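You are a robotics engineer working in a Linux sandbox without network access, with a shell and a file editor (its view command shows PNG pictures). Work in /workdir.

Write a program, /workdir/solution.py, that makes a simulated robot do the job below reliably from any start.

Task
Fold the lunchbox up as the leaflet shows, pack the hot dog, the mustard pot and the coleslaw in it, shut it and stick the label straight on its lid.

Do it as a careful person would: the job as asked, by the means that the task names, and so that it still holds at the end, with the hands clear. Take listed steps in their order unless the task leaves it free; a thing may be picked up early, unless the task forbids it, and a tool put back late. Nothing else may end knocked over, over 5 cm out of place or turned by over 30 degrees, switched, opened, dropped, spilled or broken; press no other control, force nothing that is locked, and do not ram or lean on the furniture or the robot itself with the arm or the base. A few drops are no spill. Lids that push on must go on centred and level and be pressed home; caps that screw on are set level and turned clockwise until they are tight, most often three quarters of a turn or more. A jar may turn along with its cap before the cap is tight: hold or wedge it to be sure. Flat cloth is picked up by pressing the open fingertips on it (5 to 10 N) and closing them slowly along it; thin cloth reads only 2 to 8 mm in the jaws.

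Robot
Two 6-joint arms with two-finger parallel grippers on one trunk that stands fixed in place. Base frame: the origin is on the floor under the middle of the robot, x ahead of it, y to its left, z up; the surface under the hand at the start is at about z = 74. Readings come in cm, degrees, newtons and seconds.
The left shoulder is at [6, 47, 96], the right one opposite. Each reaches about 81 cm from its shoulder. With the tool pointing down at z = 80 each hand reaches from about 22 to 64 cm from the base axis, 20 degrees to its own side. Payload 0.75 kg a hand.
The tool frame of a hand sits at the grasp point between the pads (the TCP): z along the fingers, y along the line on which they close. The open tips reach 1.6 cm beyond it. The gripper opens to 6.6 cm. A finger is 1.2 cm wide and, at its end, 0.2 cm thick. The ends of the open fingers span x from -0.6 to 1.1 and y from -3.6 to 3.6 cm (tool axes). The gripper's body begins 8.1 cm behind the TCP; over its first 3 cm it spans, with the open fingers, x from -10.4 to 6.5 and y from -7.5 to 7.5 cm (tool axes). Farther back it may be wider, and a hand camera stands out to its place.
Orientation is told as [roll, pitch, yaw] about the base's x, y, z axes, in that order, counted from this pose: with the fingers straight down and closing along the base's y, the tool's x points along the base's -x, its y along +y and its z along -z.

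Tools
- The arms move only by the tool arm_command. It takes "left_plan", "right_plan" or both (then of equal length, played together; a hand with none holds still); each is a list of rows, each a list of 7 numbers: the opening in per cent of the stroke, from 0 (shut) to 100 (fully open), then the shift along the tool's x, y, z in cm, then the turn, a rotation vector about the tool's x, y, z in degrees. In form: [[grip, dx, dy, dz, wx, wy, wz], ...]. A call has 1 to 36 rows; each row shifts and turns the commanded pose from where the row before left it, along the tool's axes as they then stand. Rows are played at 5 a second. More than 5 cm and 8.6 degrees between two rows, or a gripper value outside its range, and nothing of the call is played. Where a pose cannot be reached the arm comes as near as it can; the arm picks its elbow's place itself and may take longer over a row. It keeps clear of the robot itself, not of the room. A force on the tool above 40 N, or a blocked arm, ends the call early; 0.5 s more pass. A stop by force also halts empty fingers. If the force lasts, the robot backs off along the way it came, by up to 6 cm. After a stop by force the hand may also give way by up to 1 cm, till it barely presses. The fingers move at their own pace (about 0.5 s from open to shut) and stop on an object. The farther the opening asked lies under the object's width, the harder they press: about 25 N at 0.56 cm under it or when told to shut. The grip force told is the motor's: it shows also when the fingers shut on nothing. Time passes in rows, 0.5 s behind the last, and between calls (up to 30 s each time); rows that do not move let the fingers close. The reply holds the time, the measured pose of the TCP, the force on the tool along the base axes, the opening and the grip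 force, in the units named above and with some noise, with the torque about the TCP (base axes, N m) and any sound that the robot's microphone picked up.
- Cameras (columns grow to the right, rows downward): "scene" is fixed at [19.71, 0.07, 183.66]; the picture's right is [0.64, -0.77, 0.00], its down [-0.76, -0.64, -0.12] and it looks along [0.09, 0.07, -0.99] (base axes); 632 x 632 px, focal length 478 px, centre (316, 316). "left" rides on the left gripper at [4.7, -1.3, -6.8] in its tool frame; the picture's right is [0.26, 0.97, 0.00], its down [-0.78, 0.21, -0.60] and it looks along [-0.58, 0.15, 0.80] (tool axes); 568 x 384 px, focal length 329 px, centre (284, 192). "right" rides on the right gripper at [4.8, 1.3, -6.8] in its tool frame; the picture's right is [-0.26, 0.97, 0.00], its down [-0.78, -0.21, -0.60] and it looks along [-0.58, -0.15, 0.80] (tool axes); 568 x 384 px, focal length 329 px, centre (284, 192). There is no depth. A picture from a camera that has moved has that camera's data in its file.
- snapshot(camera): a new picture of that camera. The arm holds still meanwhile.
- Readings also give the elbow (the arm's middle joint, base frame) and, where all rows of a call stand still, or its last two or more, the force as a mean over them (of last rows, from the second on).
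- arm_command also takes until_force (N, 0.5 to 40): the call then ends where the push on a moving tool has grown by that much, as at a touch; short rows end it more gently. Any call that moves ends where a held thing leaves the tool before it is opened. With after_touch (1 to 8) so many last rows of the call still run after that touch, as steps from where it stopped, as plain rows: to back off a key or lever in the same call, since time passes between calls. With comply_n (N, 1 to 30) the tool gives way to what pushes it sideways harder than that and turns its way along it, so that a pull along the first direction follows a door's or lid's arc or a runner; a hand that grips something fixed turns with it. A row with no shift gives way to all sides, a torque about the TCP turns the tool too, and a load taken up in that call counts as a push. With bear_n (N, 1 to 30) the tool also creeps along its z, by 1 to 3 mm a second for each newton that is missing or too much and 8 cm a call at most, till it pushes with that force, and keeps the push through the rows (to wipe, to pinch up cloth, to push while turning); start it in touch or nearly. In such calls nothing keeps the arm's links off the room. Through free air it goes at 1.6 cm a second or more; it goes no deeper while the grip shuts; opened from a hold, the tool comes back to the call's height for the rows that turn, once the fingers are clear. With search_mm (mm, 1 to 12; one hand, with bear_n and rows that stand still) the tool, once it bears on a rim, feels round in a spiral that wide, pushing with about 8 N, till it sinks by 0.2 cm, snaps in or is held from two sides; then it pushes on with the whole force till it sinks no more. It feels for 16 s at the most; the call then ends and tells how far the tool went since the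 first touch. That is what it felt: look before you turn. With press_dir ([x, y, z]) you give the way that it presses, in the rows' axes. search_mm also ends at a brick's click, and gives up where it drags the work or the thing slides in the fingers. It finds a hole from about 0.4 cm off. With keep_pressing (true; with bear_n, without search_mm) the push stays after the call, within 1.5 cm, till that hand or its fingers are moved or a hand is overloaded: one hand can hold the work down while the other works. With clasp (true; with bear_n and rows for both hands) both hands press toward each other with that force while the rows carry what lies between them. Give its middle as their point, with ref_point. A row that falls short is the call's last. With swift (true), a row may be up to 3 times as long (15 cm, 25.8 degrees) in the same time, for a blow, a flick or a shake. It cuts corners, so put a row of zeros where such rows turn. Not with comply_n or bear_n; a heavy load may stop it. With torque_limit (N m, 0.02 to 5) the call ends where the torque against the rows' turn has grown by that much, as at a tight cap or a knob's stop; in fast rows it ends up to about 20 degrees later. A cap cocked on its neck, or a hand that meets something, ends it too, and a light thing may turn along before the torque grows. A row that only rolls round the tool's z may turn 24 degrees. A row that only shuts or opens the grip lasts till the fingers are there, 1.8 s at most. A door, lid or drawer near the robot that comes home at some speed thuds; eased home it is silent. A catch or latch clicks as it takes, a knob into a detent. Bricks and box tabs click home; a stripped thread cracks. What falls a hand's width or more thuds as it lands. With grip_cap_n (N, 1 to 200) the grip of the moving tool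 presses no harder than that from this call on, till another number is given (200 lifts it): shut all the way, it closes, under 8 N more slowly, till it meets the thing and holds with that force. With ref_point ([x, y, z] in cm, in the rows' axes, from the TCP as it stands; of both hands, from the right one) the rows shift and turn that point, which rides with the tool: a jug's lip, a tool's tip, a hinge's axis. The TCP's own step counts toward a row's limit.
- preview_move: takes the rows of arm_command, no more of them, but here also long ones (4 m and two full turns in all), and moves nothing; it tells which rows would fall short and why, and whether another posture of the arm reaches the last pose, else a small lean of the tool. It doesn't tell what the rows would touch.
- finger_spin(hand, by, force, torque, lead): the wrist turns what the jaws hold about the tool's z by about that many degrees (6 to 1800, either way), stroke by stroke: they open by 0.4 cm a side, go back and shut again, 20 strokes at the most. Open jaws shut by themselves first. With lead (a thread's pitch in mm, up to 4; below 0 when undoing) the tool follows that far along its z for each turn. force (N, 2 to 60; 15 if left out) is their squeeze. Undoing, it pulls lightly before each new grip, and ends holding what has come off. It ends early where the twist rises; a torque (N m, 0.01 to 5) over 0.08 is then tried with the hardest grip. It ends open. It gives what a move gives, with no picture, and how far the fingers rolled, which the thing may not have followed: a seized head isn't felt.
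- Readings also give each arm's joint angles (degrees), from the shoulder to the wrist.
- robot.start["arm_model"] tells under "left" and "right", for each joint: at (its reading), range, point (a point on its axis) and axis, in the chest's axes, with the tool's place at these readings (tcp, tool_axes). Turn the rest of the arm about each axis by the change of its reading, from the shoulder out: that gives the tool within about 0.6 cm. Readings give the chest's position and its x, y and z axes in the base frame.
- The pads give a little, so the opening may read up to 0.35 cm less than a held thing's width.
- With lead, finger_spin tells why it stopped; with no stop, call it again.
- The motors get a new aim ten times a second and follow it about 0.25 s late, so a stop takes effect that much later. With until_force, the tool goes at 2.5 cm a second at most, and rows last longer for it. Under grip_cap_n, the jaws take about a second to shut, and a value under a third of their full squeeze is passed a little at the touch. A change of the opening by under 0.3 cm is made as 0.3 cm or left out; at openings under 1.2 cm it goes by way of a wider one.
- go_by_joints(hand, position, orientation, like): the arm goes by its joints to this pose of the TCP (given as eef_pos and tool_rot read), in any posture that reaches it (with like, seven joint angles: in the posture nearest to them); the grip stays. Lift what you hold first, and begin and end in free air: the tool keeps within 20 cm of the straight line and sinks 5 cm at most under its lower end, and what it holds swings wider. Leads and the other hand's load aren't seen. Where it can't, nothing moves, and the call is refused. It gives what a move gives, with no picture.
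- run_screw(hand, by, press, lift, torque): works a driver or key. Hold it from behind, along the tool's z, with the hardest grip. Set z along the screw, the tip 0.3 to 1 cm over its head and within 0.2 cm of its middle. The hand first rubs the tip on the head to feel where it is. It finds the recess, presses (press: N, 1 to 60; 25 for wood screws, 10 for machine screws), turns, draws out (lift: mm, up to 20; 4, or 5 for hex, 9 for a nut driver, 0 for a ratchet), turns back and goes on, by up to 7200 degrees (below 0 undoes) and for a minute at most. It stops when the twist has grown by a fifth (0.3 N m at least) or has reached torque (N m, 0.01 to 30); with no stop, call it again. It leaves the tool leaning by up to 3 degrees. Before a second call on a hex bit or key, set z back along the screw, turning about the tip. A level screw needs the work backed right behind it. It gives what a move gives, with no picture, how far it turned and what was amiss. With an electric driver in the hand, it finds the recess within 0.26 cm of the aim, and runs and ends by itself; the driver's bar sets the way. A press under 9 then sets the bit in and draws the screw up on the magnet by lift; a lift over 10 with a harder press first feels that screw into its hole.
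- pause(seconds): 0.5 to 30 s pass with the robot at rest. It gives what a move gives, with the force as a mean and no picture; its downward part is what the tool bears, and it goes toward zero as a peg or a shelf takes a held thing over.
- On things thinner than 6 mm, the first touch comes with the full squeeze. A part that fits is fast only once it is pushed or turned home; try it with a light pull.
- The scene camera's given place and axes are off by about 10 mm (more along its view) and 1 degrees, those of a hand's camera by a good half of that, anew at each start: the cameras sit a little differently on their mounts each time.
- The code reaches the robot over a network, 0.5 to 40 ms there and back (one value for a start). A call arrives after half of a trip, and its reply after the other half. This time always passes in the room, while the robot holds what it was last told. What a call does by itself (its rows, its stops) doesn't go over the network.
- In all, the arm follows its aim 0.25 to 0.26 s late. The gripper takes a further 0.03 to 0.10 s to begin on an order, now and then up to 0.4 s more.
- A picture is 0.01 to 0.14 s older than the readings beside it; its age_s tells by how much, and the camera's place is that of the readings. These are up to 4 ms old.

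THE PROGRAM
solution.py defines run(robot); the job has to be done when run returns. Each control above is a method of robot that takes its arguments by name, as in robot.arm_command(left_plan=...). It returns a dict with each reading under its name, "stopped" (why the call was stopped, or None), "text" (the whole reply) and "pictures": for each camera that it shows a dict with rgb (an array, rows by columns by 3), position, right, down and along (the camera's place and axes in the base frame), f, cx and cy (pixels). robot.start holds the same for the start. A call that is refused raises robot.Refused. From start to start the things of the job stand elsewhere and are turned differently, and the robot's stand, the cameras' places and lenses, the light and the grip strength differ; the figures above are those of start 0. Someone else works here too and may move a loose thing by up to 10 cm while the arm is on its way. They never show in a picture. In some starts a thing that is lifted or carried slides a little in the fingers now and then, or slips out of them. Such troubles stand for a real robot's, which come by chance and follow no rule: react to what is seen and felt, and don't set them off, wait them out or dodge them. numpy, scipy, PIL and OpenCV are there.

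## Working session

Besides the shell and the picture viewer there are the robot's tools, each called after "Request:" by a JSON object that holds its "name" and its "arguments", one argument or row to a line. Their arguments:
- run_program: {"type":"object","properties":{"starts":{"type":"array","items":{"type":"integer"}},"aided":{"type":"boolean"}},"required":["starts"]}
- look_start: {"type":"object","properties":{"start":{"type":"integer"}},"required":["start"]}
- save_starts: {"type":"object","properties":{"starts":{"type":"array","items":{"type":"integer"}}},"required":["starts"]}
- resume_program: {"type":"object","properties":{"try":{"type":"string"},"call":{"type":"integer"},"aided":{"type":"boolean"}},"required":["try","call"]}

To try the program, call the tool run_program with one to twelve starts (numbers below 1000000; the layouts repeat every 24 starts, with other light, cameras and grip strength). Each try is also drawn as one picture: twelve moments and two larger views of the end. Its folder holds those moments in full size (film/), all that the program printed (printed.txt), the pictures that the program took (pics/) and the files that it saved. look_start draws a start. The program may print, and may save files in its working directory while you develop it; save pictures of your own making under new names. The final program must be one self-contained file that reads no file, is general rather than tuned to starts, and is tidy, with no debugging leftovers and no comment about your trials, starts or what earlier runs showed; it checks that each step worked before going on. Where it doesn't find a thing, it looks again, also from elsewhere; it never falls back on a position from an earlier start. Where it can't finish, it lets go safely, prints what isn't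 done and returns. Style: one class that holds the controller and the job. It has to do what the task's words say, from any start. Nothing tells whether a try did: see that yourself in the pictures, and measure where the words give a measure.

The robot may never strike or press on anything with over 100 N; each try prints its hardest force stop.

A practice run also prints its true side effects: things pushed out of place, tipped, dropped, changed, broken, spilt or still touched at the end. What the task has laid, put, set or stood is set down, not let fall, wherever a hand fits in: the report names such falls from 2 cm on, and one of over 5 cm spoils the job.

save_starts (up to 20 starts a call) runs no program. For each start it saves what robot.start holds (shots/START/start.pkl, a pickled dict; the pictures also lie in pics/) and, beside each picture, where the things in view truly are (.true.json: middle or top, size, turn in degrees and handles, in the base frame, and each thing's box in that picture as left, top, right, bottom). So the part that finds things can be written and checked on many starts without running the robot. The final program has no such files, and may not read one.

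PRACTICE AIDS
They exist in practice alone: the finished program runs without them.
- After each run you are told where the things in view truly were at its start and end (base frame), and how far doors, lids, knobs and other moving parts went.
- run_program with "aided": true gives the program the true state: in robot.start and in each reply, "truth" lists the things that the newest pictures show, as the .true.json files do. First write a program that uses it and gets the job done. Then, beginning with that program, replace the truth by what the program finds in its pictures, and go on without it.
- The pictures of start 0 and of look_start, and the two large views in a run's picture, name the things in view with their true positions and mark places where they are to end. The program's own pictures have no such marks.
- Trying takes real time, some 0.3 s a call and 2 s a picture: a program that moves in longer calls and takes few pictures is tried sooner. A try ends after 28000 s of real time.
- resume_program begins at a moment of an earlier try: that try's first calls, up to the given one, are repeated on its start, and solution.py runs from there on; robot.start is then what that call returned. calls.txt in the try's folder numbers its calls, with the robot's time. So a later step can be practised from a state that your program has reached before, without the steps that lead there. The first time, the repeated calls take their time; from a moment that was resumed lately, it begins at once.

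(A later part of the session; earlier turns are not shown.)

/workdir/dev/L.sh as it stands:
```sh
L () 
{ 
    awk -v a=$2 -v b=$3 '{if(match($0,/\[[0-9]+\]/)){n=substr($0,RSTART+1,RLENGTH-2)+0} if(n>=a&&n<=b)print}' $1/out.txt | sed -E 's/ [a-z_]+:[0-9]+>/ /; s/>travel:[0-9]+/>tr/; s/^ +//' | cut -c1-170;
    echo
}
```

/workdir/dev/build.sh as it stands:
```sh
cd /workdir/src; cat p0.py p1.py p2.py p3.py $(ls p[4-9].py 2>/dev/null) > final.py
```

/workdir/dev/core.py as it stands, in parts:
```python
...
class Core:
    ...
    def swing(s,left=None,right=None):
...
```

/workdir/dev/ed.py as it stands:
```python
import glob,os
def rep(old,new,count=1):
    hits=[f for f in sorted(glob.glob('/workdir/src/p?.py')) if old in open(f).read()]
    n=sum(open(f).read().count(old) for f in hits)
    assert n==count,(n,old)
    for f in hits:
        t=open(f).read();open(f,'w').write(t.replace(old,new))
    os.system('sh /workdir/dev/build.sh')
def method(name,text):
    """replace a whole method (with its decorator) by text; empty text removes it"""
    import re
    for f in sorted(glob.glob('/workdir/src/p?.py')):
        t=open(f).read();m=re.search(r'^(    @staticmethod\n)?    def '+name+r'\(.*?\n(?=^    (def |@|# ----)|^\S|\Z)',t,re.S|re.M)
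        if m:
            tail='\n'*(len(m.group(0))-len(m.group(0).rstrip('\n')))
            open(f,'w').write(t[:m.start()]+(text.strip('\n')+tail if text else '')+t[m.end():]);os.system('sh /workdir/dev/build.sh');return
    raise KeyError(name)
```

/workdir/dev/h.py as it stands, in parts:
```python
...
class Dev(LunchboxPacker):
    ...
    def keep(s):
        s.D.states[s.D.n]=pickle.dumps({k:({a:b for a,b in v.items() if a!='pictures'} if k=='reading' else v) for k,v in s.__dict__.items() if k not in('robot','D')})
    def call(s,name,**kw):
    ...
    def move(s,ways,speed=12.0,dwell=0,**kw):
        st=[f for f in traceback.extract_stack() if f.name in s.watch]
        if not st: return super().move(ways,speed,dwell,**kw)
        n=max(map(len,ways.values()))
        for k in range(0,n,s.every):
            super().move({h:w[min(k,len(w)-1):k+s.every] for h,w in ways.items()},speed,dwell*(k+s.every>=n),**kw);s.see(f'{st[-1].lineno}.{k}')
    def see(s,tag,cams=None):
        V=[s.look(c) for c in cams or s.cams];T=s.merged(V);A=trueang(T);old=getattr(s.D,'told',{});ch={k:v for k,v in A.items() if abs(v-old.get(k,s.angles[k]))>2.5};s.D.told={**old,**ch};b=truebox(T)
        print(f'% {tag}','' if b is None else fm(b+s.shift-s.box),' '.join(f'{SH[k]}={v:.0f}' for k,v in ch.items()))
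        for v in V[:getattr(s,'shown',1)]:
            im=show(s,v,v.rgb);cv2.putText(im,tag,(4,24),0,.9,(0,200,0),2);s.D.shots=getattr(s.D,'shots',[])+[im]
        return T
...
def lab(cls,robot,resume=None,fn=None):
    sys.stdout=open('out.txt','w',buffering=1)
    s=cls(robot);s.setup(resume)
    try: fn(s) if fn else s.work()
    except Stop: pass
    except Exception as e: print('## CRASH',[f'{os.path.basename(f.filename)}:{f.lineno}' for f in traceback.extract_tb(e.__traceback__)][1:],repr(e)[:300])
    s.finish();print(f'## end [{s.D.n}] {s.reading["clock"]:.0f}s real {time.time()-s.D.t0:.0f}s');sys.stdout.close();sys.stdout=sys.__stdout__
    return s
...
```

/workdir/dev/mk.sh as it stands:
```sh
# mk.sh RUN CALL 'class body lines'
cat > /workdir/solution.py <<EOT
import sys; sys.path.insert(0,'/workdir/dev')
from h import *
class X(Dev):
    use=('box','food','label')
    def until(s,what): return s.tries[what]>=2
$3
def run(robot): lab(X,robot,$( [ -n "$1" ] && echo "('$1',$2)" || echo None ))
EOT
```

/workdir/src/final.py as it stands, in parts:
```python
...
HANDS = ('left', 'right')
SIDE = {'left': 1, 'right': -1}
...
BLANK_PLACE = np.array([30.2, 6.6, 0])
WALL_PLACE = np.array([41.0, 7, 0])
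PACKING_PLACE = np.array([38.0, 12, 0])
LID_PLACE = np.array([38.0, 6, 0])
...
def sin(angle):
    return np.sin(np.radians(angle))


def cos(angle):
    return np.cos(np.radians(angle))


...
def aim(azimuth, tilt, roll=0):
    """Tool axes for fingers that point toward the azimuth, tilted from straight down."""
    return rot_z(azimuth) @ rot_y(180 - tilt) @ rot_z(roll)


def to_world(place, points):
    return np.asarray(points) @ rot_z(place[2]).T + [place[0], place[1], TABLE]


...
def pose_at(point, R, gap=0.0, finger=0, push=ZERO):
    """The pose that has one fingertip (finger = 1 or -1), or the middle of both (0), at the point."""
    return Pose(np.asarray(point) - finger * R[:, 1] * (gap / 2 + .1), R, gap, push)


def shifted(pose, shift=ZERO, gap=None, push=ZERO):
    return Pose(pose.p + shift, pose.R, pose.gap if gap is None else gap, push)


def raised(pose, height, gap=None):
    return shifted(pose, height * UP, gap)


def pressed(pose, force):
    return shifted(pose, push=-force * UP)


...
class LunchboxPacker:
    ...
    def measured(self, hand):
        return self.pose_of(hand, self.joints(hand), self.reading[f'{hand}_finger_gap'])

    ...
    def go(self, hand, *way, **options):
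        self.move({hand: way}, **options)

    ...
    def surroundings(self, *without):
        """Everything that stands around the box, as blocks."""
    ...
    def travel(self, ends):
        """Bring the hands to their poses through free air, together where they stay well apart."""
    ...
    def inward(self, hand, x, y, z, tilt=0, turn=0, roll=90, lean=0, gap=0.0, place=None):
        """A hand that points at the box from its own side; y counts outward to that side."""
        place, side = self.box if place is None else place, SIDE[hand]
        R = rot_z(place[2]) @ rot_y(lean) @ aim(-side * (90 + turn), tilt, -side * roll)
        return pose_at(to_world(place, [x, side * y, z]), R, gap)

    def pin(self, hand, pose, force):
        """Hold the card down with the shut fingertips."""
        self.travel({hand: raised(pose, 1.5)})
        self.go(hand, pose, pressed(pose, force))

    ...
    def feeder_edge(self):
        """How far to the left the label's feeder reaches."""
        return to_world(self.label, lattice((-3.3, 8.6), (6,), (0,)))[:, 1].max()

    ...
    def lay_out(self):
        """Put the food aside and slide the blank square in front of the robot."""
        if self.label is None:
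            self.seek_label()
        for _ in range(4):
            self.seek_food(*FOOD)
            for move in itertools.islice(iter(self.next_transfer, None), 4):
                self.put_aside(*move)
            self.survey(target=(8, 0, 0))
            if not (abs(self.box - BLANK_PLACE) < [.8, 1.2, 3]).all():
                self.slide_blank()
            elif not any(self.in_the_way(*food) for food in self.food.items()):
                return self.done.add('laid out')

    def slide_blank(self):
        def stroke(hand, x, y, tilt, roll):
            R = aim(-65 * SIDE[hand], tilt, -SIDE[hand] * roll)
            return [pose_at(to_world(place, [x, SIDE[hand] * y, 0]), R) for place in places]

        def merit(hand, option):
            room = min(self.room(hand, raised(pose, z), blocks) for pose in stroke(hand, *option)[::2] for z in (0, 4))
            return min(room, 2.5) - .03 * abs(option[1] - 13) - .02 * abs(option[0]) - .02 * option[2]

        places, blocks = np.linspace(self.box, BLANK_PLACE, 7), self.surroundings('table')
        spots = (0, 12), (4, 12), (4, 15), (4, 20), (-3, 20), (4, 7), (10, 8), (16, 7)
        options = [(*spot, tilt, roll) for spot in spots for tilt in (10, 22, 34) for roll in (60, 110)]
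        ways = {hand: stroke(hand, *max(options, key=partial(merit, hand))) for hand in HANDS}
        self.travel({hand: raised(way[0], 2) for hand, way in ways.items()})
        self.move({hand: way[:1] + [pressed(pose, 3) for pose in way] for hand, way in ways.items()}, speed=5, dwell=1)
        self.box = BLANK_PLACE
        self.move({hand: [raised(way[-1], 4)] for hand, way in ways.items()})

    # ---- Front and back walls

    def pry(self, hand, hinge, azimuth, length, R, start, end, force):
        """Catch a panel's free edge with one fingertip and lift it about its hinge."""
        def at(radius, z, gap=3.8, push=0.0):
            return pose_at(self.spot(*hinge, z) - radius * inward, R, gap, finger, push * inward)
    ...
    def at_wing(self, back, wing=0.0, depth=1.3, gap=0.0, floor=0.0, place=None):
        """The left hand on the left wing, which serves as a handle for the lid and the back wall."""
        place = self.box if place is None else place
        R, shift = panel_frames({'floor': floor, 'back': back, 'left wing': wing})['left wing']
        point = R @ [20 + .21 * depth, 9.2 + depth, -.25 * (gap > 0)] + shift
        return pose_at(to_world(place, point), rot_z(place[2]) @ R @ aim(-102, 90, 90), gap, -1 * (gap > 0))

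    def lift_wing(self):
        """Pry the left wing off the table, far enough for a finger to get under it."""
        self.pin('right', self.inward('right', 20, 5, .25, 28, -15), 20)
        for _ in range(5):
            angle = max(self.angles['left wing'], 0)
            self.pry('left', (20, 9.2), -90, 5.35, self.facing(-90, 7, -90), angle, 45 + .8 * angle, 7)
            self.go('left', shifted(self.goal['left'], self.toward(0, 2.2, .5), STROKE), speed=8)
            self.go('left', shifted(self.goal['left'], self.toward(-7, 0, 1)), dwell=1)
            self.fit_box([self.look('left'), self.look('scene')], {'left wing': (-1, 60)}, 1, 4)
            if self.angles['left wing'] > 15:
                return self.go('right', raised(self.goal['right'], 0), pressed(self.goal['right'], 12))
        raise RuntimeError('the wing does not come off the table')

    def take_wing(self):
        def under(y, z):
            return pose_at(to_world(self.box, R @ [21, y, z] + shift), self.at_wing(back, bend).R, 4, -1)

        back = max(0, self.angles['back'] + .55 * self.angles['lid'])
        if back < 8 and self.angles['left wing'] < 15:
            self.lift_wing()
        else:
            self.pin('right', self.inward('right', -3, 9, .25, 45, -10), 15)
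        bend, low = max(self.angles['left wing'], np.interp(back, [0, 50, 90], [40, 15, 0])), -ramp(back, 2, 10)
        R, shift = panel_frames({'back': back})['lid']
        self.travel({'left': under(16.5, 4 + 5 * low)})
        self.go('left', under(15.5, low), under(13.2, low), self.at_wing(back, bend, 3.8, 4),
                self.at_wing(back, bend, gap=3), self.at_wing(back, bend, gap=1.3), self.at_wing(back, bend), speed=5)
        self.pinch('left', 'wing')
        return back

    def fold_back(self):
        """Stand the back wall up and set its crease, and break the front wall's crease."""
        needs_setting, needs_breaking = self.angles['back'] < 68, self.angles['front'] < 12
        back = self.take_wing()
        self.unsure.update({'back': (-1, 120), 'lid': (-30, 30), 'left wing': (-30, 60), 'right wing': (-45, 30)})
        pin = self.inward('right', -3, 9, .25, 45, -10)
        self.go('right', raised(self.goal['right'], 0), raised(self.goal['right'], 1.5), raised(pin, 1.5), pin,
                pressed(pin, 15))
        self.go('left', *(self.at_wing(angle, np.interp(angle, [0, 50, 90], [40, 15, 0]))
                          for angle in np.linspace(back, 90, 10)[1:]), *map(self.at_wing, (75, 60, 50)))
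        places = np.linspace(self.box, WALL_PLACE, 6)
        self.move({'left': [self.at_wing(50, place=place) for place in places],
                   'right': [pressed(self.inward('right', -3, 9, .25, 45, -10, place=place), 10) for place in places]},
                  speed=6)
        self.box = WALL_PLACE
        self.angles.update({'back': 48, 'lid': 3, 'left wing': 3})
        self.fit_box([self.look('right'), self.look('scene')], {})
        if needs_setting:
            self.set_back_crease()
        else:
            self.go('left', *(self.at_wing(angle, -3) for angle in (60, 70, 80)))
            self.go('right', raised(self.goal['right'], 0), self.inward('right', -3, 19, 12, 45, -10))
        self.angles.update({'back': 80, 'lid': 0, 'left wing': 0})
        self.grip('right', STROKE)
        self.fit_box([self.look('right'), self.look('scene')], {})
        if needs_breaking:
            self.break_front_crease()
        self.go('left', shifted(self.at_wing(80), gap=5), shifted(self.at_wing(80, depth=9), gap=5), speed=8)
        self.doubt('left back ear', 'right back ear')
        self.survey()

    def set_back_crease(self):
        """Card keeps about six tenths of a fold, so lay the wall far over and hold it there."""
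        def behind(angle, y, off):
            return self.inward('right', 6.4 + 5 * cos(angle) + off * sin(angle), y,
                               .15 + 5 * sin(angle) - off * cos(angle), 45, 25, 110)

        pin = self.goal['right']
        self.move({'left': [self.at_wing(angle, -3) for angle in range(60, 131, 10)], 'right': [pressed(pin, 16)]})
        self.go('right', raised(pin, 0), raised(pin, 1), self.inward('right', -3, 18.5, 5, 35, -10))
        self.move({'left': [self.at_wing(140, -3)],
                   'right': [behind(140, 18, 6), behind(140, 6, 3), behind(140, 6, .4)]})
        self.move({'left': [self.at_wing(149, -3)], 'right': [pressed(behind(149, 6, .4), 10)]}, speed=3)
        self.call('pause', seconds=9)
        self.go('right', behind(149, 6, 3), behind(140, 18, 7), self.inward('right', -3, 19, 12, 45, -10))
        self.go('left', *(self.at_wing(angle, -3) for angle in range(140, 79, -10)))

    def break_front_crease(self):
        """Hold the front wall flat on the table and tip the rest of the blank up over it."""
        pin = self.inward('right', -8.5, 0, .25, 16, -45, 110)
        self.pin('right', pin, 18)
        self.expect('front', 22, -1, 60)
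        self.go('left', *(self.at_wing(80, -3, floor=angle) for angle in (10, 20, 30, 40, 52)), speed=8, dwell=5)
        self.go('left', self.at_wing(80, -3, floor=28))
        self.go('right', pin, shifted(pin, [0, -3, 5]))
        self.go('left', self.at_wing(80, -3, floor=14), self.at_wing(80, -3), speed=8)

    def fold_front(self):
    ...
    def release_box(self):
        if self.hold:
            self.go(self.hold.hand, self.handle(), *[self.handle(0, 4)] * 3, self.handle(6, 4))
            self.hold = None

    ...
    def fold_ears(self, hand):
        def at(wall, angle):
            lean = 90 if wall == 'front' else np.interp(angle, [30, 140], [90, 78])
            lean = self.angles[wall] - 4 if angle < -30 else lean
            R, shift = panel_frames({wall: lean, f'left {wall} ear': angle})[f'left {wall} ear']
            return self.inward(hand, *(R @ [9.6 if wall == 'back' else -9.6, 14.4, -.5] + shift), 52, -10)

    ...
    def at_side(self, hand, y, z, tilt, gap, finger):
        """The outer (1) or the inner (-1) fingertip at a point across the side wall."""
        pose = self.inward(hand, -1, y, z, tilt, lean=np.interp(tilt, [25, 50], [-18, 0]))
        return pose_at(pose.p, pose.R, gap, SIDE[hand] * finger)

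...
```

```bash
cd /workdir/dev; python3 - <<'EOF'
from ed import *
method('slide_blank','''
    def slide_blank(self):
        """Draw the blank along under the fingertips, feeling for the table's height all the way."""
        def stroke(hand, x, y, tilt, roll):
            R = aim(-65 * SIDE[hand], tilt, -SIDE[hand] * roll)
            return [pose_at(to_world(place, [x, SIDE[hand] * y, .2]), R) for place in places]

        def merit(hand, option):
            room = min(self.room(hand, raised(pose, z), blocks) for pose in stroke(hand, *option)[::2] for z in (0, 4))
            return min(room, 2.5) - .03 * abs(option[1] - 13) - .02 * abs(option[0]) - .02 * option[2]

        places, blocks = np.linspace(self.box, BLANK_PLACE, 7), self.surroundings('table')
        spots = (0, 12.5), (4, 12.5), (4, 15), (4, 20), (-3, 20), (4, 6), (10, 8), (16, 7)
        options = [(*spot, tilt, roll) for spot in spots for tilt in (10, 22, 34) for roll in (60, 110)]
        ways = {hand: stroke(hand, *max(options, key=partial(merit, hand))) for hand in HANDS}
        self.travel({hand: raised(way[0], 2) for hand, way in ways.items()})
        self.move({hand: way[:1] for hand, way in ways.items()}, speed=5)
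        for leg in range(len(places)):
            self.move({hand: [pressed(raised(way[leg], self.measured(hand).p[2] - way[leg].p[2]), 9)]
                       for hand, way in ways.items()}, speed=5)
        self.box = BLANK_PLACE
        self.move({hand: [raised(way[-1], 4)] for hand, way in ways.items()})
''')
rep("self.pin('right', self.inward('right', -3, 9, .25, 45, -10), 15)","self.pin('right', self.on_side(), 15)")
rep('''    def lift_wing(self):''','''    def on_side(self, place=None):
        """The right hand on the flat right side, clear of the lid's swing."""
        return self.inward('right', -3, 12, .25, 45, -10, place=place)

    def lift_wing(self):''')
rep("        pin = self.inward('right', -3, 9, .25, 45, -10)\n","        pin, place = self.on_side(), np.array([41, max(7, self.feeder_edge() + 28), -3])\n")
rep('''        places = np.linspace(self.box, WALL_PLACE, 6)
        self.move({'left': [self.at_wing(50, place=place) for place in places],
                   'right': [pressed(self.inward('right', -3, 9, .25, 45, -10, place=place), 10) for place in places]},
                  speed=6)
        self.box = WALL_PLACE
''','''        way = np.linspace(self.box, place, 6)
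        self.move({'left': [self.at_wing(50, place=step) for step in way],
                   'right': [pressed(self.on_side(step), 10) for step in way]}, speed=6)
        self.box = place
''')
rep("self.break_front_crease()","self.break_front_crease(place)")
rep("def break_front_crease(self):","def break_front_crease(self, place):")
rep("""        self.go('left', self.at_wing(80, -3, floor=14), self.at_wing(80, -3), speed=8)
""","""        self.box = place
        self.go('left', self.at_wing(80, 3, floor=14), self.at_wing(80, 3), speed=8)
""")
rep("WALL_PLACE = np.array([41.0, 7, 0])\n","")
EOF
cat > /workdir/solution.py <<'EOT'
import sys; sys.path.insert(0,'/workdir/dev')
from h import *
class X(Dev):
    use=('box','food','label')
    watch=('roll_side',);cams=('right','scene')
    def until(s,what): return s.tries[what]>=1
def run(robot): lab(X,robot,('083_start23',187))
EOT
```

```text
(no output)
```

Request:
{"name": "resume_program", "arguments": {
  "try": "083_start23",
  "call": 187,
  "aided": true
}}

```text
start 23: the program ran to its end; ended at 419 s after 87 calls; force stops 0; side effects: lunch box front is still touched; picture: runs/086_start23/film.png
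truly, at the start (base frame, cm): lunchbox middle [23.4, 13.4, 74.1], turned -92.0 degrees; hot dog middle [24.3, 39.6, 76.0], turned 84.0 degrees; lunchbox inside top [23.8, 13.4, 74.3], turned -92.0 degrees; mustard pot middle [52.9, 41.7, 75.3], turned 43.0 degrees; coleslaw middle [40.3, 34.9, 75.7], turned 99.0 degrees; label middle [38.6, -28.7, 81.5], turned -71.0 degrees; lunchbox right back ear middle [32.3, 0.1, 74.1], turned to 0.0 degrees (shut 90.0, open 0.0); lunchbox back wall middle [33.0, 13.0, 74.1], turned to -0.0 degrees (shut 90.0, open 0.0); lunchbox right outer wall middle [22.9, -0.1, 74.1], turned to 0.0 degrees (shut 90.0, open 0.0); lunchbox right wall top middle [22.7, -3.6, 74.1], turned to 0.0 degrees (shut 90.0, open 0.0); lunchbox right inner wall middle [22.6, -7.0, 74.1], turned to 0.0 degrees (shut 90.0, open 0.0); lunchbox right lid wing middle [42.0, 1.0, 74.1], turned to 0.0 degrees (shut 90.0, open 0.0); lunchbox lid middle [42.4, 12.6, 74.1], turned to -0.0 degrees (shut 90.0, open 0.0); lunchbox left back ear middle [33.4, 25.8, 74.1], turned to 0.0 degrees (shut 90.0, open 0.0); lunchbox left outer wall middle [24.0, 26.9, 74.2], turned to 0.0 degrees (shut 90.0, open 0.0); lunchbox left inner wall middle [24.3, 33.8, 74.1], turned to -0.0 degrees (shut 90.0, open 0.0)
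truly, at the end (base frame, cm): lunchbox middle [38.7, 5.1, 74.2], turned -89.0 degrees; hot dog middle [30.0, 46.2, 75.8], turned -1.0 degrees; lunchbox inside top [39.1, 5.1, 74.3], turned -89.0 degrees; mustard pot middle [52.2, 46.0, 75.3], turned 43.0 degrees; coleslaw middle [44.0, 45.9, 75.7], turned 99.0 degrees; label middle [38.6, -28.7, 81.5], turned -71.0 degrees; lunchbox front wall middle [32.3, 5.0, 77.3], turned to 89.7 degrees (shut 90.0, open 0.0); lunchbox right front ear middle [35.3, -5.2, 77.2], turned to 84.0 degrees (shut 90.0, open 0.0); lunchbox right back ear middle [42.8, -5.1, 77.5], turned to 83.9 degrees (shut 90.0, open 0.0); lunchbox right outer wall middle [38.9, -8.4, 74.2], turned to 0.6 degrees (shut 90.0, open 0.0); lunchbox back wall middle [45.5, 5.2, 77.3], turned to 83.0 degrees (shut 90.0, open 0.0); lunchbox left front ear middle [35.0, 15.2, 77.2], turned to 86.9 degrees (shut 90.0, open 0.0); lunchbox right wall top middle [39.0, -11.8, 74.2], turned to 0.3 degrees (shut 90.0, open 0.0); lunchbox lid middle [46.7, 5.3, 86.6], turned to -0.9 degrees (shut 90.0, open 0.0); lunchbox left inner wall middle [38.5, 16.5, 81.1], turned to 63.0 degrees (shut 90.0, open 0.0); lunchbox left back ear middle [42.5, 15.5, 77.5], turned to 83.8 degrees (shut 90.0, open 0.0)
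truly, parts that move: lunchbox right back ear turns from 90 (shut) to 0 (open) degrees: 0 at the start, -20 to 150 on the way, 83.9 at the end; lunchbox back wall turns from 90 (shut) to 0 (open) degrees: -0 at the start, -0.1 to 144.9 on the way, 83 at the end; lunchbox right outer wall turns from 90 (shut) to 0 (open) degrees: 0 at the start, 0 to 4.4 on the way, 0.6 at the end; lunchbox right wall top turns from 90 (shut) to 0 (open) degrees: 0 at the start, 0 to 0.3 on the way, 0.3 at the end; lunchbox right inner wall turns from 90 (shut) to 0 (open) degrees: 0 at the start, 0 to 0 on the way, 0 at the end; lunchbox right lid wing turns from 90 (shut) to 0 (open) degrees: 0 at the start, -58.4 to 0.3 on the way, -28.3 at the end; lunchbox lid turns from 90 (shut) to 0 (open) degrees: -0 at the start, -0.9 to 11.1 on the way, -0.9 at the end; lunchbox left back ear turns from 90 (shut) to 0 (open) degrees: 0 at the start, -20.2 to 149.3 on the way, 83.8 at the end
```

```bash
cd /workdir/runs; grep -E "^%|!!|^\*" 086_start23/out.txt | tr '\n' ';'
```

```text
* fit[190] q0.40 true(38.7 5.3 0.7) err(0.0 0.1 -0.0) ;% 1447.0 -0.0 -0.0 0.4 B=80;% 1448.0 -0.0 -0.0 0.4 lO=48;% 1448.1 -0.0 -0.0 0.3 lO=58;% 1448.2 -0.0 -0.0 0.3 lO=69;% 1448.3 -0.0 -0.0 0.3 lBE=87 lO=79;% 1448.4 -0.0 -0.0 0.3 lFE=90 lO=90;% 1457.0 -0.0 -0.0 0.3 lBE=90 lT=10 lI=8;% 1457.1 -0.0 -0.0 0.3 lT=19 lI=13;% 1457.2 -0.0 -0.0 0.3 lT=34;% 1457.3 -0.0 -0.0 0.3 lFE=94 lBE=93 lT=47;% 1457.4 0.0 -0.0 0.0 lT=59;% 1457.5 0.0 -0.0 0.0 lBE=96 lT=72 lI=17;% 1458.0 0.0 -0.0 0.0 lFE=90 lI=35;% 1458.1 0.1 -0.0 0.0 lI=53;   !! stopped in row 2 (left hand): the held thing left the tool; the commanded pose is now the measured one;% 1458.2 0.1 -0.1 0.2 lBE=94 lI=67;% 1458.3 0.1 -0.1 0.2 B=83 lI=78;% 1458.4 0.1 -0.1 0.0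 lBE=91 lI=83;% 1459.0 -0.1 -0.0 0.6 lT=68 lI=112;% 1460.0 -0.1 -0.0 0.8 ;% 1461.0 -0.1 -0.0 0.7 lI=103;% 1461.1 -0.1 -0.0 0.7 lT=65;% 1461.2 -0.1 -0.1 0.6 lFE=87 lBE=84 lO=52 lT=41 lI=63;* fit[274] q0.30 true(38.6 5.2 1.2) err(0.1 0.2 0.2) B=83(-11) Lid=-1(+15) lO=52 lI=63(-8);
```

View /workdir/v/see.png

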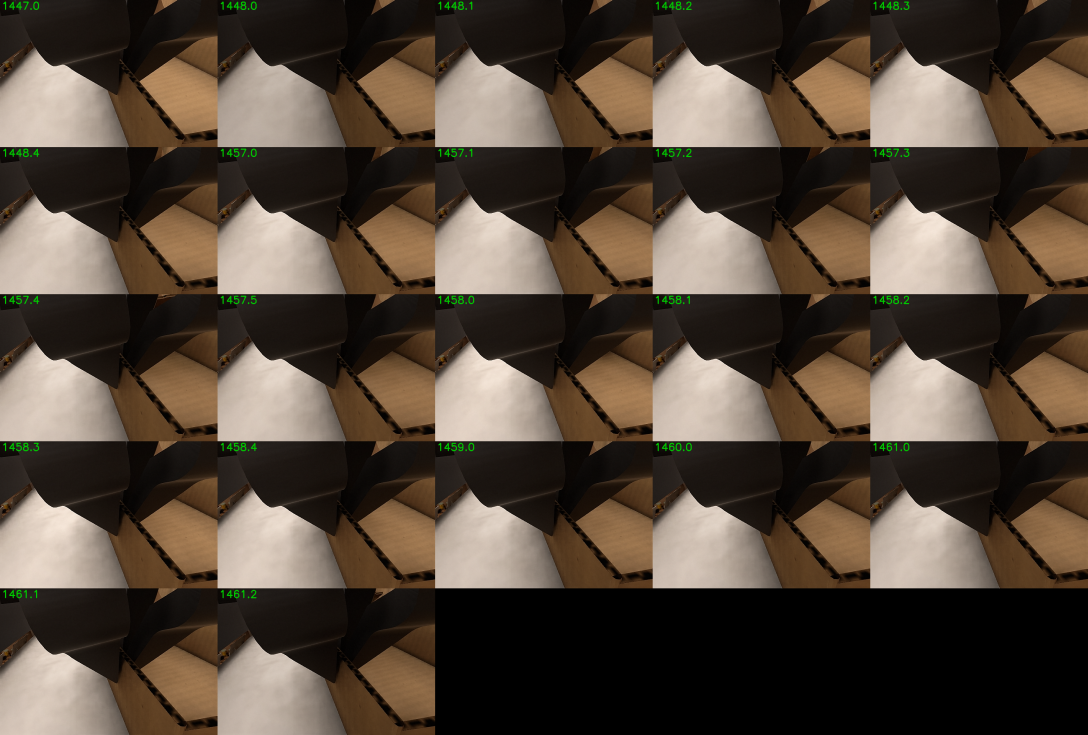

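```bash
cd /workdir/runs; grep -n "1459\|1460" 086_start23/out.txt | cut -c1-150; cat > /workdir/solution.py <<'EOT'
import sys; sys.path.insert(0,'/workdir/dev')
from h import *
class X(Dev):
    use=('box','food','label')
    cams=('scene','right','left')
    def until(s,what): return s.tries[what]>=1
    def go(s,hand,*way,**k):
        if k.get('grip_cap_n')==8:
            s.keep();print('## kept',s.D.n)
            ast=lambda z,gap,tilt=0: s.at_side(hand,10.55,z,tilt,gap,1)
            s.see('a')
            for i,(cap,push) in enumerate(((8,18),(8,18),(12,25),(16,30))):
                super().go(hand,pressed(shifted(ast(.5,.9),gap=0),push),dwell=3,grip_cap_n=cap,speed=3);s.see(f'p{i}')
                if s.clicks>=2: break
                super().go(hand,*[ast(.8,1.6)]*2,ast(2,1.6),grip_cap_n=200)
                super().go(hand,shifted(ast(2,.9),gap=0),dwell=3);s.see(f's{i}')
            raise Stop
        super().go(hand,*way,**k)
def run(robot): lab(X,robot,('083_start23',187))
EOT
```

```text
52:  [257] 409.6 fold_side:1470>roll_side:1459 L(-1.0 10.1 1.0) e(1 1 -1) F(10 -12 -9) g0.86
53:% 1459.0 -0.1 -0.0 0.6 lT=68 lI=112
54:  [260] 411.7 fold_side:1470>roll_side:1460 L(-1.0 10.1 0.5) e(0 1 -0) F(-5 7 19) g0.93
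55:% 1460.0 -0.1 -0.0 0.8 
```

Request:
{"name": "resume_program", "arguments": {
  "try": "083_start23",
  "call": 187,
  "aided": true
}}

```text
start 23: the program ran to its end; ended at 424 s after 62 calls; force stops 0; side effects: lunch box front is still touched; lunch box left side is still touched; lunch box left inner is still touched; picture: runs/087_start23/film.png
truly, at the start (base frame, cm): lunchbox middle [23.4, 13.4, 74.1], turned -92.0 degrees; hot dog middle [24.3, 39.6, 76.0], turned 84.0 degrees; lunchbox inside top [23.8, 13.4, 74.3], turned -92.0 degrees; mustard pot middle [52.9, 41.7, 75.3], turned 43.0 degrees; coleslaw middle [40.3, 34.9, 75.7], turned 99.0 degrees; label middle [38.6, -28.7, 81.5], turned -71.0 degrees; lunchbox right back ear middle [32.3, 0.1, 74.1], turned to 0.0 degrees (shut 90.0, open 0.0); lunchbox back wall middle [33.0, 13.0, 74.1], turned to -0.0 degrees (shut 90.0, open 0.0); lunchbox right outer wall middle [22.9, -0.1, 74.1], turned to 0.0 degrees (shut 90.0, open 0.0); lunchbox right wall top middle [22.7, -3.6, 74.1], turned to 0.0 degrees (shut 90.0, open 0.0); lunchbox right inner wall middle [22.6, -7.0, 74.1], turned to 0.0 degrees (shut 90.0, open 0.0); lunchbox right lid wing middle [42.0, 1.0, 74.1], turned to 0.0 degrees (shut 90.0, open 0.0); lunchbox lid middle [42.4, 12.6, 74.1], turned to -0.0 degrees (shut 90.0, open 0.0); lunchbox left back ear middle [33.4, 25.8, 74.1], turned to 0.0 degrees (shut 90.0, open 0.0); lunchbox left outer wall middle [24.0, 26.9, 74.2], turned to 0.0 degrees (shut 90.0, open 0.0); lunchbox left inner wall middle [24.3, 33.8, 74.1], turned to -0.0 degrees (shut 90.0, open 0.0)
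truly, at the end (base frame, cm): lunchbox middle [38.7, 5.0, 74.3], turned -90.0 degrees; hot dog middle [30.0, 46.2, 75.8], turned -1.0 degrees; lunchbox inside top [39.1, 5.0, 74.5], turned -90.0 degrees; mustard pot middle [52.2, 46.0, 75.3], turned 43.0 degrees; coleslaw middle [44.0, 45.9, 75.7], turned 99.0 degrees; label middle [38.6, -28.7, 81.5], turned -71.0 degrees; lunchbox left outer wall middle [38.6, 15.3, 77.5], turned to 89.9 degrees (shut 90.0, open 0.0); lunchbox left inner wall middle [38.6, 14.7, 77.7], turned to 107.8 degrees (shut 90.0, open 0.0); lunchbox left front ear middle [35.1, 15.0, 77.2], turned to 89.6 degrees (shut 90.0, open 0.0); lunchbox left wall top middle [38.5, 15.0, 80.7], turned to 72.4 degrees (shut 90.0, open 0.0); lunchbox front wall middle [32.3, 4.9, 77.3], turned to 91.2 degrees (shut 90.0, open 0.0); lunchbox right front ear middle [35.2, -5.3, 77.2], turned to 83.9 degrees (shut 90.0, open 0.0); lunchbox right outer wall middle [38.8, -8.5, 74.4], turned to 0.7 degrees (shut 90.0, open 0.0); lunchbox back wall middle [45.4, 5.0, 77.7], turned to 83.7 degrees (shut 90.0, open 0.0); lunchbox left lid wing middle [45.9, 16.6, 87.2], turned to 6.5 degrees (shut 90.0, open 0.0); lunchbox right wall top middle [38.8, -12.0, 74.4], turned to 0.3 degrees (shut 90.0, open 0.0)
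truly, parts that move: lunchbox right back ear turns from 90 (shut) to 0 (open) degrees: 0 at the start, 0 to 83.9 on the way, 83.9 at the end; lunchbox back wall turns from 90 (shut) to 0 (open) degrees: -0 at the start, -0 to 92.1 on the way, 83.7 at the end; lunchbox right outer wall turns from 90 (shut) to 0 (open) degrees: 0 at the start, 0 to 0.9 on the way, 0.7 at the end; lunchbox right wall top turns from 90 (shut) to 0 (open) degrees: 0 at the start, 0 to 0.3 on the way, 0.3 at the end; lunchbox right inner wall turns from 90 (shut) to 0 (open) degrees: 0 at the start, 0 to 0 on the way, 0 at the end; lunchbox right lid wing turns from 90 (shut) to 0 (open) degrees: 0 at the start, 0 to 0 on the way, 0 at the end; lunchbox lid turns from 90 (shut) to 0 (open) degrees: -0 at the start, -1.1 to 0.5 on the way, -0.5 at the end; lunchbox left back ear turns from 90 (shut) to 0 (open) degrees: 0 at the start, 0 to 95.8 on the way, 89.6 at the end
```

```bash
cd /workdir/runs; sed -n '/kept/,$p' 087_start23/out.txt | cut -c1-150
```

```text
## kept 210
% a -0.1 -0.0 0.9 lFE=90 lBE=90 lT=69 lI=111
  [214] 401.6 fold_side:1470>roll_side:1460 L(-0.9 10.1 0.5) e(1 1 -0) F(-6 8 22) g0.93
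% p0 -0.1 -0.0 1.1 lT=72 lI=108
  [218] 403.5 fold_side:1470>roll_side:1460 L(-1.1 9.8 1.5) e(-1 1 -5) F(2 -1 -5) g1.63
  [219] 404.8 fold_side:1470>roll_side:1460 L(-1.0 10.1 1.6) e(-0 1 -4) F(9 -12 -6) g0.80
% s0 -0.1 -0.0 0.9 B=83 lT=64 lI=116
  [223] 406.9 fold_side:1470>roll_side:1460 L(-1.0 10.1 0.5) e(-0 1 -0) F(0 -3 23) g0.93
% p1 -0.1 -0.0 0.9 lT=71 lI=109
  [227] 409.3 fold_side:1470>roll_side:1460 L(-1.1 9.7 1.9) e(-1 0 -1) F(0 1 -2) g1.63
  [228] 410.6 fold_side:1470>roll_side:1460 L(-1.1 10.0 1.9) e(-1 -0 -1) F(9 -13 -2) g0.80
% s1 -0.0 -0.2 0.3 lT=63 lI=116
  [232] 412.9 fold_side:1470>roll_side:1460 L(-1.1 10.0 0.5) e(-1 0 -0) F(-5 3 29) g0.90
% p2 -0.1 -0.1 0.4 lT=71 lI=109
  [236] 415.5 fold_side:1470>roll_side:1460 L(-1.1 9.7 1.8) e(-1 0 -2) F(-1 1 -9) g1.57
  [237] 416.8 fold_side:1470>roll_side:1460 L(-1.1 9.9 1.9) e(-1 -1 -1) F(7 -12 -4) g0.80
% s2 -0.0 -0.2 0.1 lT=66 lI=114
  [241] 419.3 fold_side:1470>roll_side:1460 L(-1.1 10.0 0.5) e(-1 0 -0) F(-3 0 30) g0.86
% p3 -0.1 -0.1 0.2 lT=77 lI=103
  [245] 422.1 fold_side:1470>roll_side:1460 L(-1.0 9.6 1.9) e(0 -0 -1) F(0 1 -8) g1.57
  [246] 423.4 fold_side:1470>roll_side:1460 L(-0.9 10.0 1.9) e(1 -0 -1) F(9 -14 -2) g0.83
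% s3 -0.1 -0.2 0.1 lT=72 lI=108
## end [249] 423s real 84s
```

```bash
cd /workdir/runs; cat > /workdir/solution.py <<'EOT'
import sys; sys.path.insert(0,'/workdir/dev')
from h import *
class X(Dev):
    use=('box','food','label')
    cams=('scene','right','left')
def fn(s):
    hand='left';o='right'
    ast=lambda z,gap,tilt=0: s.at_side(hand,10.55,z,tilt,gap,1)
    def at(angle, y): return s.inward(o, 6.9 + 5 * cos(angle), y, 5 * sin(angle), 55, 25, 110)
    s.go(hand,pressed(shifted(ast(.5,.9),gap=0),18),dwell=3,grip_cap_n=8);s.see('p')
    s.go(hand,s.goal[hand],grip_cap_n=200)
    s.release_box();s.see('rel')
    s.travel({o:at(60,14)});s.go(o,at(60,7));s.go(o,at(80,7),at(96,7),speed=4,dwell=3);s.see('push')
    s.keep();print('## kept',s.D.n)
    for i,(cap,push) in enumerate(((12,20),(16,25))):
        if s.clicks>=2: break
        s.go(hand,*[ast(.6,1.6)]*3,ast(1.6,1.6),grip_cap_n=200)
        s.go(hand,shifted(ast(1.6,.9),gap=0),dwell=3);s.see(f's{i}')
        s.go(hand,pressed(shifted(ast(.5,.9),gap=0),push),dwell=3,grip_cap_n=cap,speed=3);s.see(f'p{i}')
def run(robot): lab(X,robot,('087_start23',210),fn)
EOT
```

```text
(no output)
```

Request:
{"name": "resume_program", "arguments": {
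  "try": "087_start23",
  "call": 210,
  "aided": true
}}

```text
start 23: the program ran to its end; ended at 411 s after 10 calls; force stops 0; side effects: lunch box is still touched; lunch box left side is still touched; lunch box left inner is still touched; picture: runs/088_start23/film.png
truly, at the start (base frame, cm): lunchbox middle [23.4, 13.4, 74.1], turned -92.0 degrees; hot dog middle [24.3, 39.6, 76.0], turned 84.0 degrees; lunchbox inside top [23.8, 13.4, 74.3], turned -92.0 degrees; mustard pot middle [52.9, 41.7, 75.3], turned 43.0 degrees; coleslaw middle [40.3, 34.9, 75.7], turned 99.0 degrees; label middle [38.6, -28.7, 81.5], turned -71.0 degrees; lunchbox right back ear middle [32.3, 0.1, 74.1], turned to 0.0 degrees (shut 90.0, open 0.0); lunchbox back wall middle [33.0, 13.0, 74.1], turned to -0.0 degrees (shut 90.0, open 0.0); lunchbox right outer wall middle [22.9, -0.1, 74.1], turned to 0.0 degrees (shut 90.0, open 0.0); lunchbox right wall top middle [22.7, -3.6, 74.1], turned to 0.0 degrees (shut 90.0, open 0.0); lunchbox right inner wall middle [22.6, -7.0, 74.1], turned to 0.0 degrees (shut 90.0, open 0.0); lunchbox right lid wing middle [42.0, 1.0, 74.1], turned to 0.0 degrees (shut 90.0, open 0.0); lunchbox lid middle [42.4, 12.6, 74.1], turned to -0.0 degrees (shut 90.0, open 0.0); lunchbox left back ear middle [33.4, 25.8, 74.1], turned to 0.0 degrees (shut 90.0, open 0.0); lunchbox left outer wall middle [24.0, 26.9, 74.2], turned to 0.0 degrees (shut 90.0, open 0.0); lunchbox left inner wall middle [24.3, 33.8, 74.1], turned to -0.0 degrees (shut 90.0, open 0.0)
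truly, at the end (base frame, cm): lunchbox middle [38.7, 5.2, 74.1], turned -89.0 degrees; hot dog middle [30.0, 46.2, 75.8], turned -1.0 degrees; lunchbox inside top [39.1, 5.2, 74.3], turned -89.0 degrees; mustard pot middle [52.2, 46.0, 75.3], turned 43.0 degrees; coleslaw middle [44.0, 45.9, 75.7], turned 99.0 degrees; label middle [38.6, -28.7, 81.5], turned -71.0 degrees; lunchbox left outer wall middle [38.5, 15.5, 77.3], turned to 90.3 degrees (shut 90.0, open 0.0); lunchbox left inner wall middle [38.5, 14.8, 77.5], turned to 108.3 degrees (shut 90.0, open 0.0); lunchbox left front ear middle [34.9, 15.1, 77.2], turned to 89.8 degrees (shut 90.0, open 0.0); lunchbox left wall top middle [38.5, 15.1, 80.6], turned to 71.9 degrees (shut 90.0, open 0.0); lunchbox left back ear middle [42.3, 15.2, 77.5], turned to 89.9 degrees (shut 90.0, open 0.0); lunchbox right back ear middle [42.8, -5.1, 77.5], turned to 83.9 degrees (shut 90.0, open 0.0); lunchbox right lid wing middle [47.9, -5.9, 86.6], turned to -28.2 degrees (shut 90.0, open 0.0); lunchbox right wall top middle [39.0, -11.8, 74.2], turned to 0.3 degrees (shut 90.0, open 0.0); lunchbox right outer wall middle [39.0, -8.3, 74.2], turned to 0.6 degrees (shut 90.0, open 0.0); lunchbox right inner wall middle [39.1, -15.3, 74.3], turned to 0.0 degrees (shut 90.0, open 0.0)
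truly, parts that move: lunchbox right back ear turns from 90 (shut) to 0 (open) degrees: 0 at the start, 0 to 83.9 on the way, 83.9 at the end; lunchbox back wall turns from 90 (shut) to 0 (open) degrees: -0 at the start, -0 to 92.1 on the way, 83.6 at the end; lunchbox right outer wall turns from 90 (shut) to 0 (open) degrees: 0 at the start, 0 to 0.8 on the way, 0.6 at the end; lunchbox right wall top turns from 90 (shut) to 0 (open) degrees: 0 at the start, 0 to 0.3 on the way, 0.3 at the end; lunchbox right inner wall turns from 90 (shut) to 0 (open) degrees: 0 at the start, 0 to 0 on the way, 0 at the end; lunchbox right lid wing turns from 90 (shut) to 0 (open) degrees: 0 at the start, -28.2 to 0 on the way, -28.2 at the end; lunchbox lid turns from 90 (shut) to 0 (open) degrees: -0 at the start, -1 to 0.5 on the way, -1 at the end; lunchbox left back ear turns from 90 (shut) to 0 (open) degrees: 0 at the start, 0 to 95.8 on the way, 89.9 at the end
```

```bash
cd /workdir/runs; cat 088_start23/out.txt | cut -c1-150
```

```text
  [211] 401.4  L(-0.9 10.1 0.5) e(1 1 -0) F(-4 6 23) g0.93
% p -0.1 -0.0 1.1 lFE=90 lBE=90 lT=72 lI=108
  [215] 402.4  L(-0.9 10.1 0.5) e(1 1 -0) F(-3 7 21) g0.83
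  [216] 405.1 release_box:1361 R(-6.1 -3.9 9.9) e(-0 1 -1) F(-2 -1 -8) g4.00
% rel -0.1 -0.0 0.9 
  [220] 411.4 travel:592 R(9.0 -14.2 3.9) e(-4 -2 -4) F(-12 -4 5) g0.00
## CRASH ['solution.py:13', 'final.py:484', 'h.py:101', 'final.py:480', 'final.py:408'] ValueError('the right arm would be at the end of a joint')
## end [220] 411s real 17s
```

```bash
cd /workdir/runs; for d in 082_start1 082_start4 083_start14 083_start23; do echo $d; grep -E "^##|B[=~]|click" $d/out.txt | sed -E 's/^\* fit(\[[0-9]+\]).* (B[=~][0-9]+).*/\1\2/; s/^## \[[0-9]+\] [0-9]+s //' | tr '\n' ';'; echo; done; . ../dev/L.sh; L 083_start23 107 116;  L 083_start23 150 186
```

```text
082_start1
find the blank;make room;make room;raise the back wall;raise the front wall;fold the right ears;[182]B=70;fold the left ears;fold the left ears;[209]B=71;lock the left side;   !! heard: click, click;lock the right side;lock the right side;lock the right side;## end [274] 524s real 526s;
082_start4
find the blank;make room;raise the back wall;raise the back wall;raise the back wall;## end [120] 209s real 191s;
083_start14
find the blank;make room;raise the back wall;[118]B=79;raise the front wall;fold the right ears;[151]B=71;fold the left ears;[176]B=71;lock the left side;   !! heard: click, click;lock the right side;   !! heard: click, click;pack the hot dog;pack the coleslaw;pack the mustard pot;fold the right wing;fold the right wing;fold the right wing;## end [347] 653s real 656s;
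083_start23
find the blank;make room;raise the back wall;[129]B=79;raise the front wall;fold the right ears;[162]B=70;fold the left ears;[187]B=70;lock the left side;[212]B=82;lock the left side;lock the left side;## end [225] 427s real 385s;
* fit[108] q0.22 true(39.1 7.7 -4.3) err(0.1 -0.1 -0.5) 
[109] 175.8 set_back_crease:1273 L(-1.8 11.0 11.5) e(7 5 7) F(4 11 11) g0.19 R(-0.9 -9.3 0.3) e(-5 5 0) F(-9 -5 22) g0.00
[110] 178.3 set_back_crease:1274 R(-2.9 -18.6 4.8) e(1 -1 -2) F(8 7 -8) g0.00
[111] 181.6 set_back_crease:1275 L(-4.3 10.3 9.4) e(-1 -2 2) F(3 -0 6) g0.19 R(3.1 -5.9 4.4) e(3 1 8) F(12 9 -3) g0.00
[112] 182.9 set_back_crease:1277 L(-5.4 10.4 7.8) e(1 -1 5) F(4 -1 7) g0.19 R(2.8 -6.0 3.8) e(5 0 7) F(8 3 7) g0.00
[114] 195.8 set_back_crease:1279 R(-3.1 -18.9 11.8) e(-1 1 -2) F(10 6 -6) g0.00
[115] 200.3 set_back_crease:1280 L(8.8 10.4 14.1) e(-1 -1 3) F(-10 -1 6) g0.19
[116] 202.0 grip:488 R(-3.1 -19.0 11.8) e(-1 0 -2) F(8 4 -5) g6.59

[150] 275.9 fold_ears:1373 L(-6.4 3.9 3.8) e(0 2 -2) F(6 -0 20) g0.19
[151] 279.6 travel:593 R(9.9 -17.4 2.3) e(-1 0 -2) F(-10 -7 5) g0.00
[152] 280.5 fold_ears:1380 R(10.0 -13.3 2.3) e(-0 1 -2) F(-11 -9 6) g0.00
[153] 287.4 fold_ears:1381 R(4.4 -6.3 3.7) e(-1 1 -1) F(-9 -9 6) g0.00
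[154] 290.0 fold_ears:1382 R(0.1 -18.4 3.6) e(1 1 -4) F(8 7 -8) g0.00
[155] 291.7 travel:593 R(-9.9 -17.1 2.9) e(0 -1 -2) F(-4 -8 5) g0.00
[156] 292.6 fold_ears:1380 R(-9.8 -12.9 2.9) e(1 1 -2) F(-6 -9 5) g0.00
[157] 300.4 fold_ears:1381 R(-3.5 -6.3 3.2) e(2 2 -1) F(-5 -10 6) g0.00
[158] 301.7 fold_ears:1381 R(-3.5 -6.2 3.2) e(2 2 -1) F(-4 -9 6) g0.00
[159] 304.2 fold_ears:1382 R(-0.1 -18.4 3.7) e(-1 1 -3) F(8 8 -9) g0.00
[160] 307.4 survey:921>tr R(-5.6 -12.6 25.9) e(-0 1 -1) F(-1 -1 -8) g6.59
* fit[162] q0.43 true(37.8 15.0 -0.8) err(0.0 -0.0 -0.2) B=70 Lid=1(-4) rFE=84 rBE=84
## [162] 307s fold the left ears
[163] 311.7 hold_box:1331>shift_box:1350 L(-6.4 3.8 3.9) e(-2 1 -1) F(1 -1 4) g0.19
[164] 313.8 hold_box:1332>release_box:1354 L(-6.2 3.5 10.2) e(0 -2 2) F(1 1 -7) g3.97
[165] 317.2 hold_box:1333>survey:921>tr L(-5.4 12.4 26.1) e(1 -1 1) F(-6 6 -4) g6.59 R(-5.6 -12.7 25.9) e(1 -0 -1) F(12 10 3) g6.59
* fit[168] q0.40 true(39.0 5.3 0.8) err(0.1 0.1 -0.3) 
[169] 321.3 hold_box:1336>tr R(-6.6 -4.1 8.5) e(-2 -1 -5) F(-7 -10 3) g4.90
[170] 322.6 hold_box:1337 R(-6.6 -3.9 3.8) e(-2 1 -2) F(2 1 4) g4.90
[171] 324.3 hold_box:1338>pinch:1036>grip:488 R(-6.5 -3.9 3.7) e(-1 1 -3) F(3 4 7) g0.19
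[172] 325.1 hold_box:1341>survey:921>tr L(-5.4 12.6 25.8) e(1 0 -2) F(10 -8 2) g6.59
* fit[174] q0.38 true(38.7 5.3 0.6) err(0.0 0.1 -0.1) 
[175] 326.5 fold_ears:1373 R(-6.2 -3.9 3.7) e(-1 1 -3) F(-2 -1 22) g0.19
[176] 330.7 travel:593 L(10.2 17.5 1.9) e(-0 1 -0) F(-8 2 4) g0.00
[177] 331.6 fold_ears:1380 L(10.2 13.4 2.1) e(-0 -0 2) F(-8 2 4) g0.00
[178] 338.8 fold_ears:1381 L(4.5 6.4 3.8) e(0 -0 -0) F(-6 4 5) g0.00
[179] 341.5 fold_ears:1382 L(-0.1 18.6 4.2) e(-1 1 2) F(7 -2 -8) g0.00
[180] 343.3 travel:593 L(-10.0 17.0 3.2) e(-1 0 1) F(-4 2 6) g0.00
[181] 344.2 fold_ears:1380 L(-10.0 13.0 3.0) e(-0 0 -0) F(-5 4 5) g0.00
[182] 351.9 fold_ears:1381 L(-3.7 6.5 3.3) e(0 1 -1) F(6 -1 -6) g0.00
[183] 353.3 fold_ears:1381 L(-3.7 6.5 3.3) e(0 1 -0) F(6 -2 -8) g0.00
[184] 355.8 fold_ears:1382 L(0.1 18.2 4.3) e(1 -3 3) F(-1 0 -7) g0.00
[185] 358.5 survey:921>tr L(-5.5 12.6 26.1) e(2 -1 1) F(-0 -0 -7) g6.56
```

```bash
cd /workdir/dev; python3 - <<'EOF'
from ed import *
rep("""        self.move({'left': [self.at_wing(149, -3)], 'right': [pressed(behind(149, 6, .4), 10)]}, speed=3)
        self.call('pause', seconds=9)""","""        self.move({'left': [self.at_wing(154, -3)], 'right': [pressed(behind(152, 6, .4), 15)]}, speed=3)
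        self.call('pause', seconds=20)""")
rep("range(140, 79, -10)","range(140, 89, -10)")
rep("for angle in (60, 70, 80)))","for angle in (60, 70, 80, 90)))")
rep("{'back': 80, 'lid': 0","{'back': 88, 'lid': 0")
rep("self.at_wing(80","self.at_wing(90",6)
rep("[30, 140], [90, 78]","[30, 140], [90, 86]")
EOF
sh mk.sh 083_start23 82 '    def until(s,what): return s.tries[what]>=1 or "wing" in what'
```

```text
(no output)
```

Request:
{"name": "resume_program", "arguments": {
  "try": "083_start23",
  "call": 82,
  "aided": true
}}

```text
start 23: the program ran to its end; ended at 610 s after 250 calls; force stops 0; side effects: none; picture: runs/089_start23/film.png
truly, at the start (base frame, cm): lunchbox middle [23.4, 13.4, 74.1], turned -92.0 degrees; hot dog middle [24.3, 39.6, 76.0], turned 84.0 degrees; lunchbox inside top [23.8, 13.4, 74.3], turned -92.0 degrees; mustard pot middle [52.9, 41.7, 75.3], turned 43.0 degrees; coleslaw middle [40.3, 34.9, 75.7], turned 99.0 degrees; label middle [38.6, -28.7, 81.5], turned -71.0 degrees; lunchbox right back ear middle [32.3, 0.1, 74.1], turned to 0.0 degrees (shut 90.0, open 0.0); lunchbox back wall middle [33.0, 13.0, 74.1], turned to -0.0 degrees (shut 90.0, open 0.0); lunchbox right outer wall middle [22.9, -0.1, 74.1], turned to 0.0 degrees (shut 90.0, open 0.0); lunchbox right wall top middle [22.7, -3.6, 74.1], turned to 0.0 degrees (shut 90.0, open 0.0); lunchbox right inner wall middle [22.6, -7.0, 74.1], turned to 0.0 degrees (shut 90.0, open 0.0); lunchbox right lid wing middle [42.0, 1.0, 74.1], turned to 0.0 degrees (shut 90.0, open 0.0); lunchbox lid middle [42.4, 12.6, 74.1], turned to -0.0 degrees (shut 90.0, open 0.0); lunchbox left back ear middle [33.4, 25.8, 74.1], turned to 0.0 degrees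 (shut 90.0, open 0.0); lunchbox left outer wall middle [24.0, 26.9, 74.2], turned to 0.0 degrees (shut 90.0, open 0.0); lunchbox left inner wall middle [24.3, 33.8, 74.1], turned to -0.0 degrees (shut 90.0, open 0.0)
truly, at the end (base frame, cm): lunchbox middle [38.2, 11.8, 74.1], turned -90.0 degrees; hot dog middle [41.4, 12.9, 76.1], turned 88.0 degrees; lunchbox inside top [38.6, 11.8, 74.3], turned -90.0 degrees; mustard pot middle [36.4, 8.0, 75.6], turned 44.0 degrees; coleslaw middle [36.2, 15.6, 76.0], turned 100.0 degrees; label middle [38.6, -28.7, 81.5], turned -71.0 degrees; lunchbox tuck flap middle [44.9, 11.8, 95.7], turned to -0.9 degrees (shut 90.0, open 0.0); lunchbox lid middle [44.7, 11.8, 86.7], turned to 0.3 degrees (shut 90.0, open 0.0); lunchbox left lid wing middle [44.7, 23.3, 86.8], turned to 1.7 degrees (shut 90.0, open 0.0); lunchbox left wall top middle [38.2, 21.8, 80.5], turned to 82.5 degrees (shut 90.0, open 0.0); lunchbox front wall middle [31.8, 11.9, 77.3], turned to 90.3 degrees (shut 90.0, open 0.0); lunchbox left inner wall middle [38.2, 21.5, 77.4], turned to 96.8 degrees (shut 90.0, open 0.0); lunchbox left front ear middle [34.7, 21.9, 77.2], turned to 89.6 degrees (shut 90.0, open 0.0); lunchbox left outer wall middle [38.2, 22.2, 77.3], turned to 89.6 degrees (shut 90.0, open 0.0); lunchbox right wall top middle [38.1, 1.8, 80.5], turned to 83.2 degrees (shut 90.0, open 0.0); lunchbox back wall middle [44.6, 11.8, 77.3], turned to 89.2 degrees (shut 90.0, open 0.0)
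truly, parts that move: lunchbox right back ear turns from 90 (shut) to 0 (open) degrees: 0 at the start, -27.1 to 143.5 on the way, 89.6 at the end; lunchbox back wall turns from 90 (shut) to 0 (open) degrees: -0 at the start, -0.1 to 147.2 on the way, 89.2 at the end; lunchbox right outer wall turns from 90 (shut) to 0 (open) degrees: 0 at the start, -9.1 to 90.4 on the way, 89.6 at the end; lunchbox right wall top turns from 90 (shut) to 0 (open) degrees: 0 at the start, 0 to 99.4 on the way, 83.2 at the end; lunchbox right inner wall turns from 90 (shut) to 0 (open) degrees: 0 at the start, 0 to 109.8 on the way, 96.1 at the end; lunchbox right lid wing turns from 90 (shut) to 0 (open) degrees: 0 at the start, -23.7 to 0.3 on the way, -8.8 at the end; lunchbox lid turns from 90 (shut) to 0 (open) degrees: -0 at the start, -3.9 to 16.2 on the way, 0.3 at the end; lunchbox left back ear turns from 90 (shut) to 0 (open) degrees: 0 at the start, -27.1 to 149.6 on the way, 89.6 at the end
```

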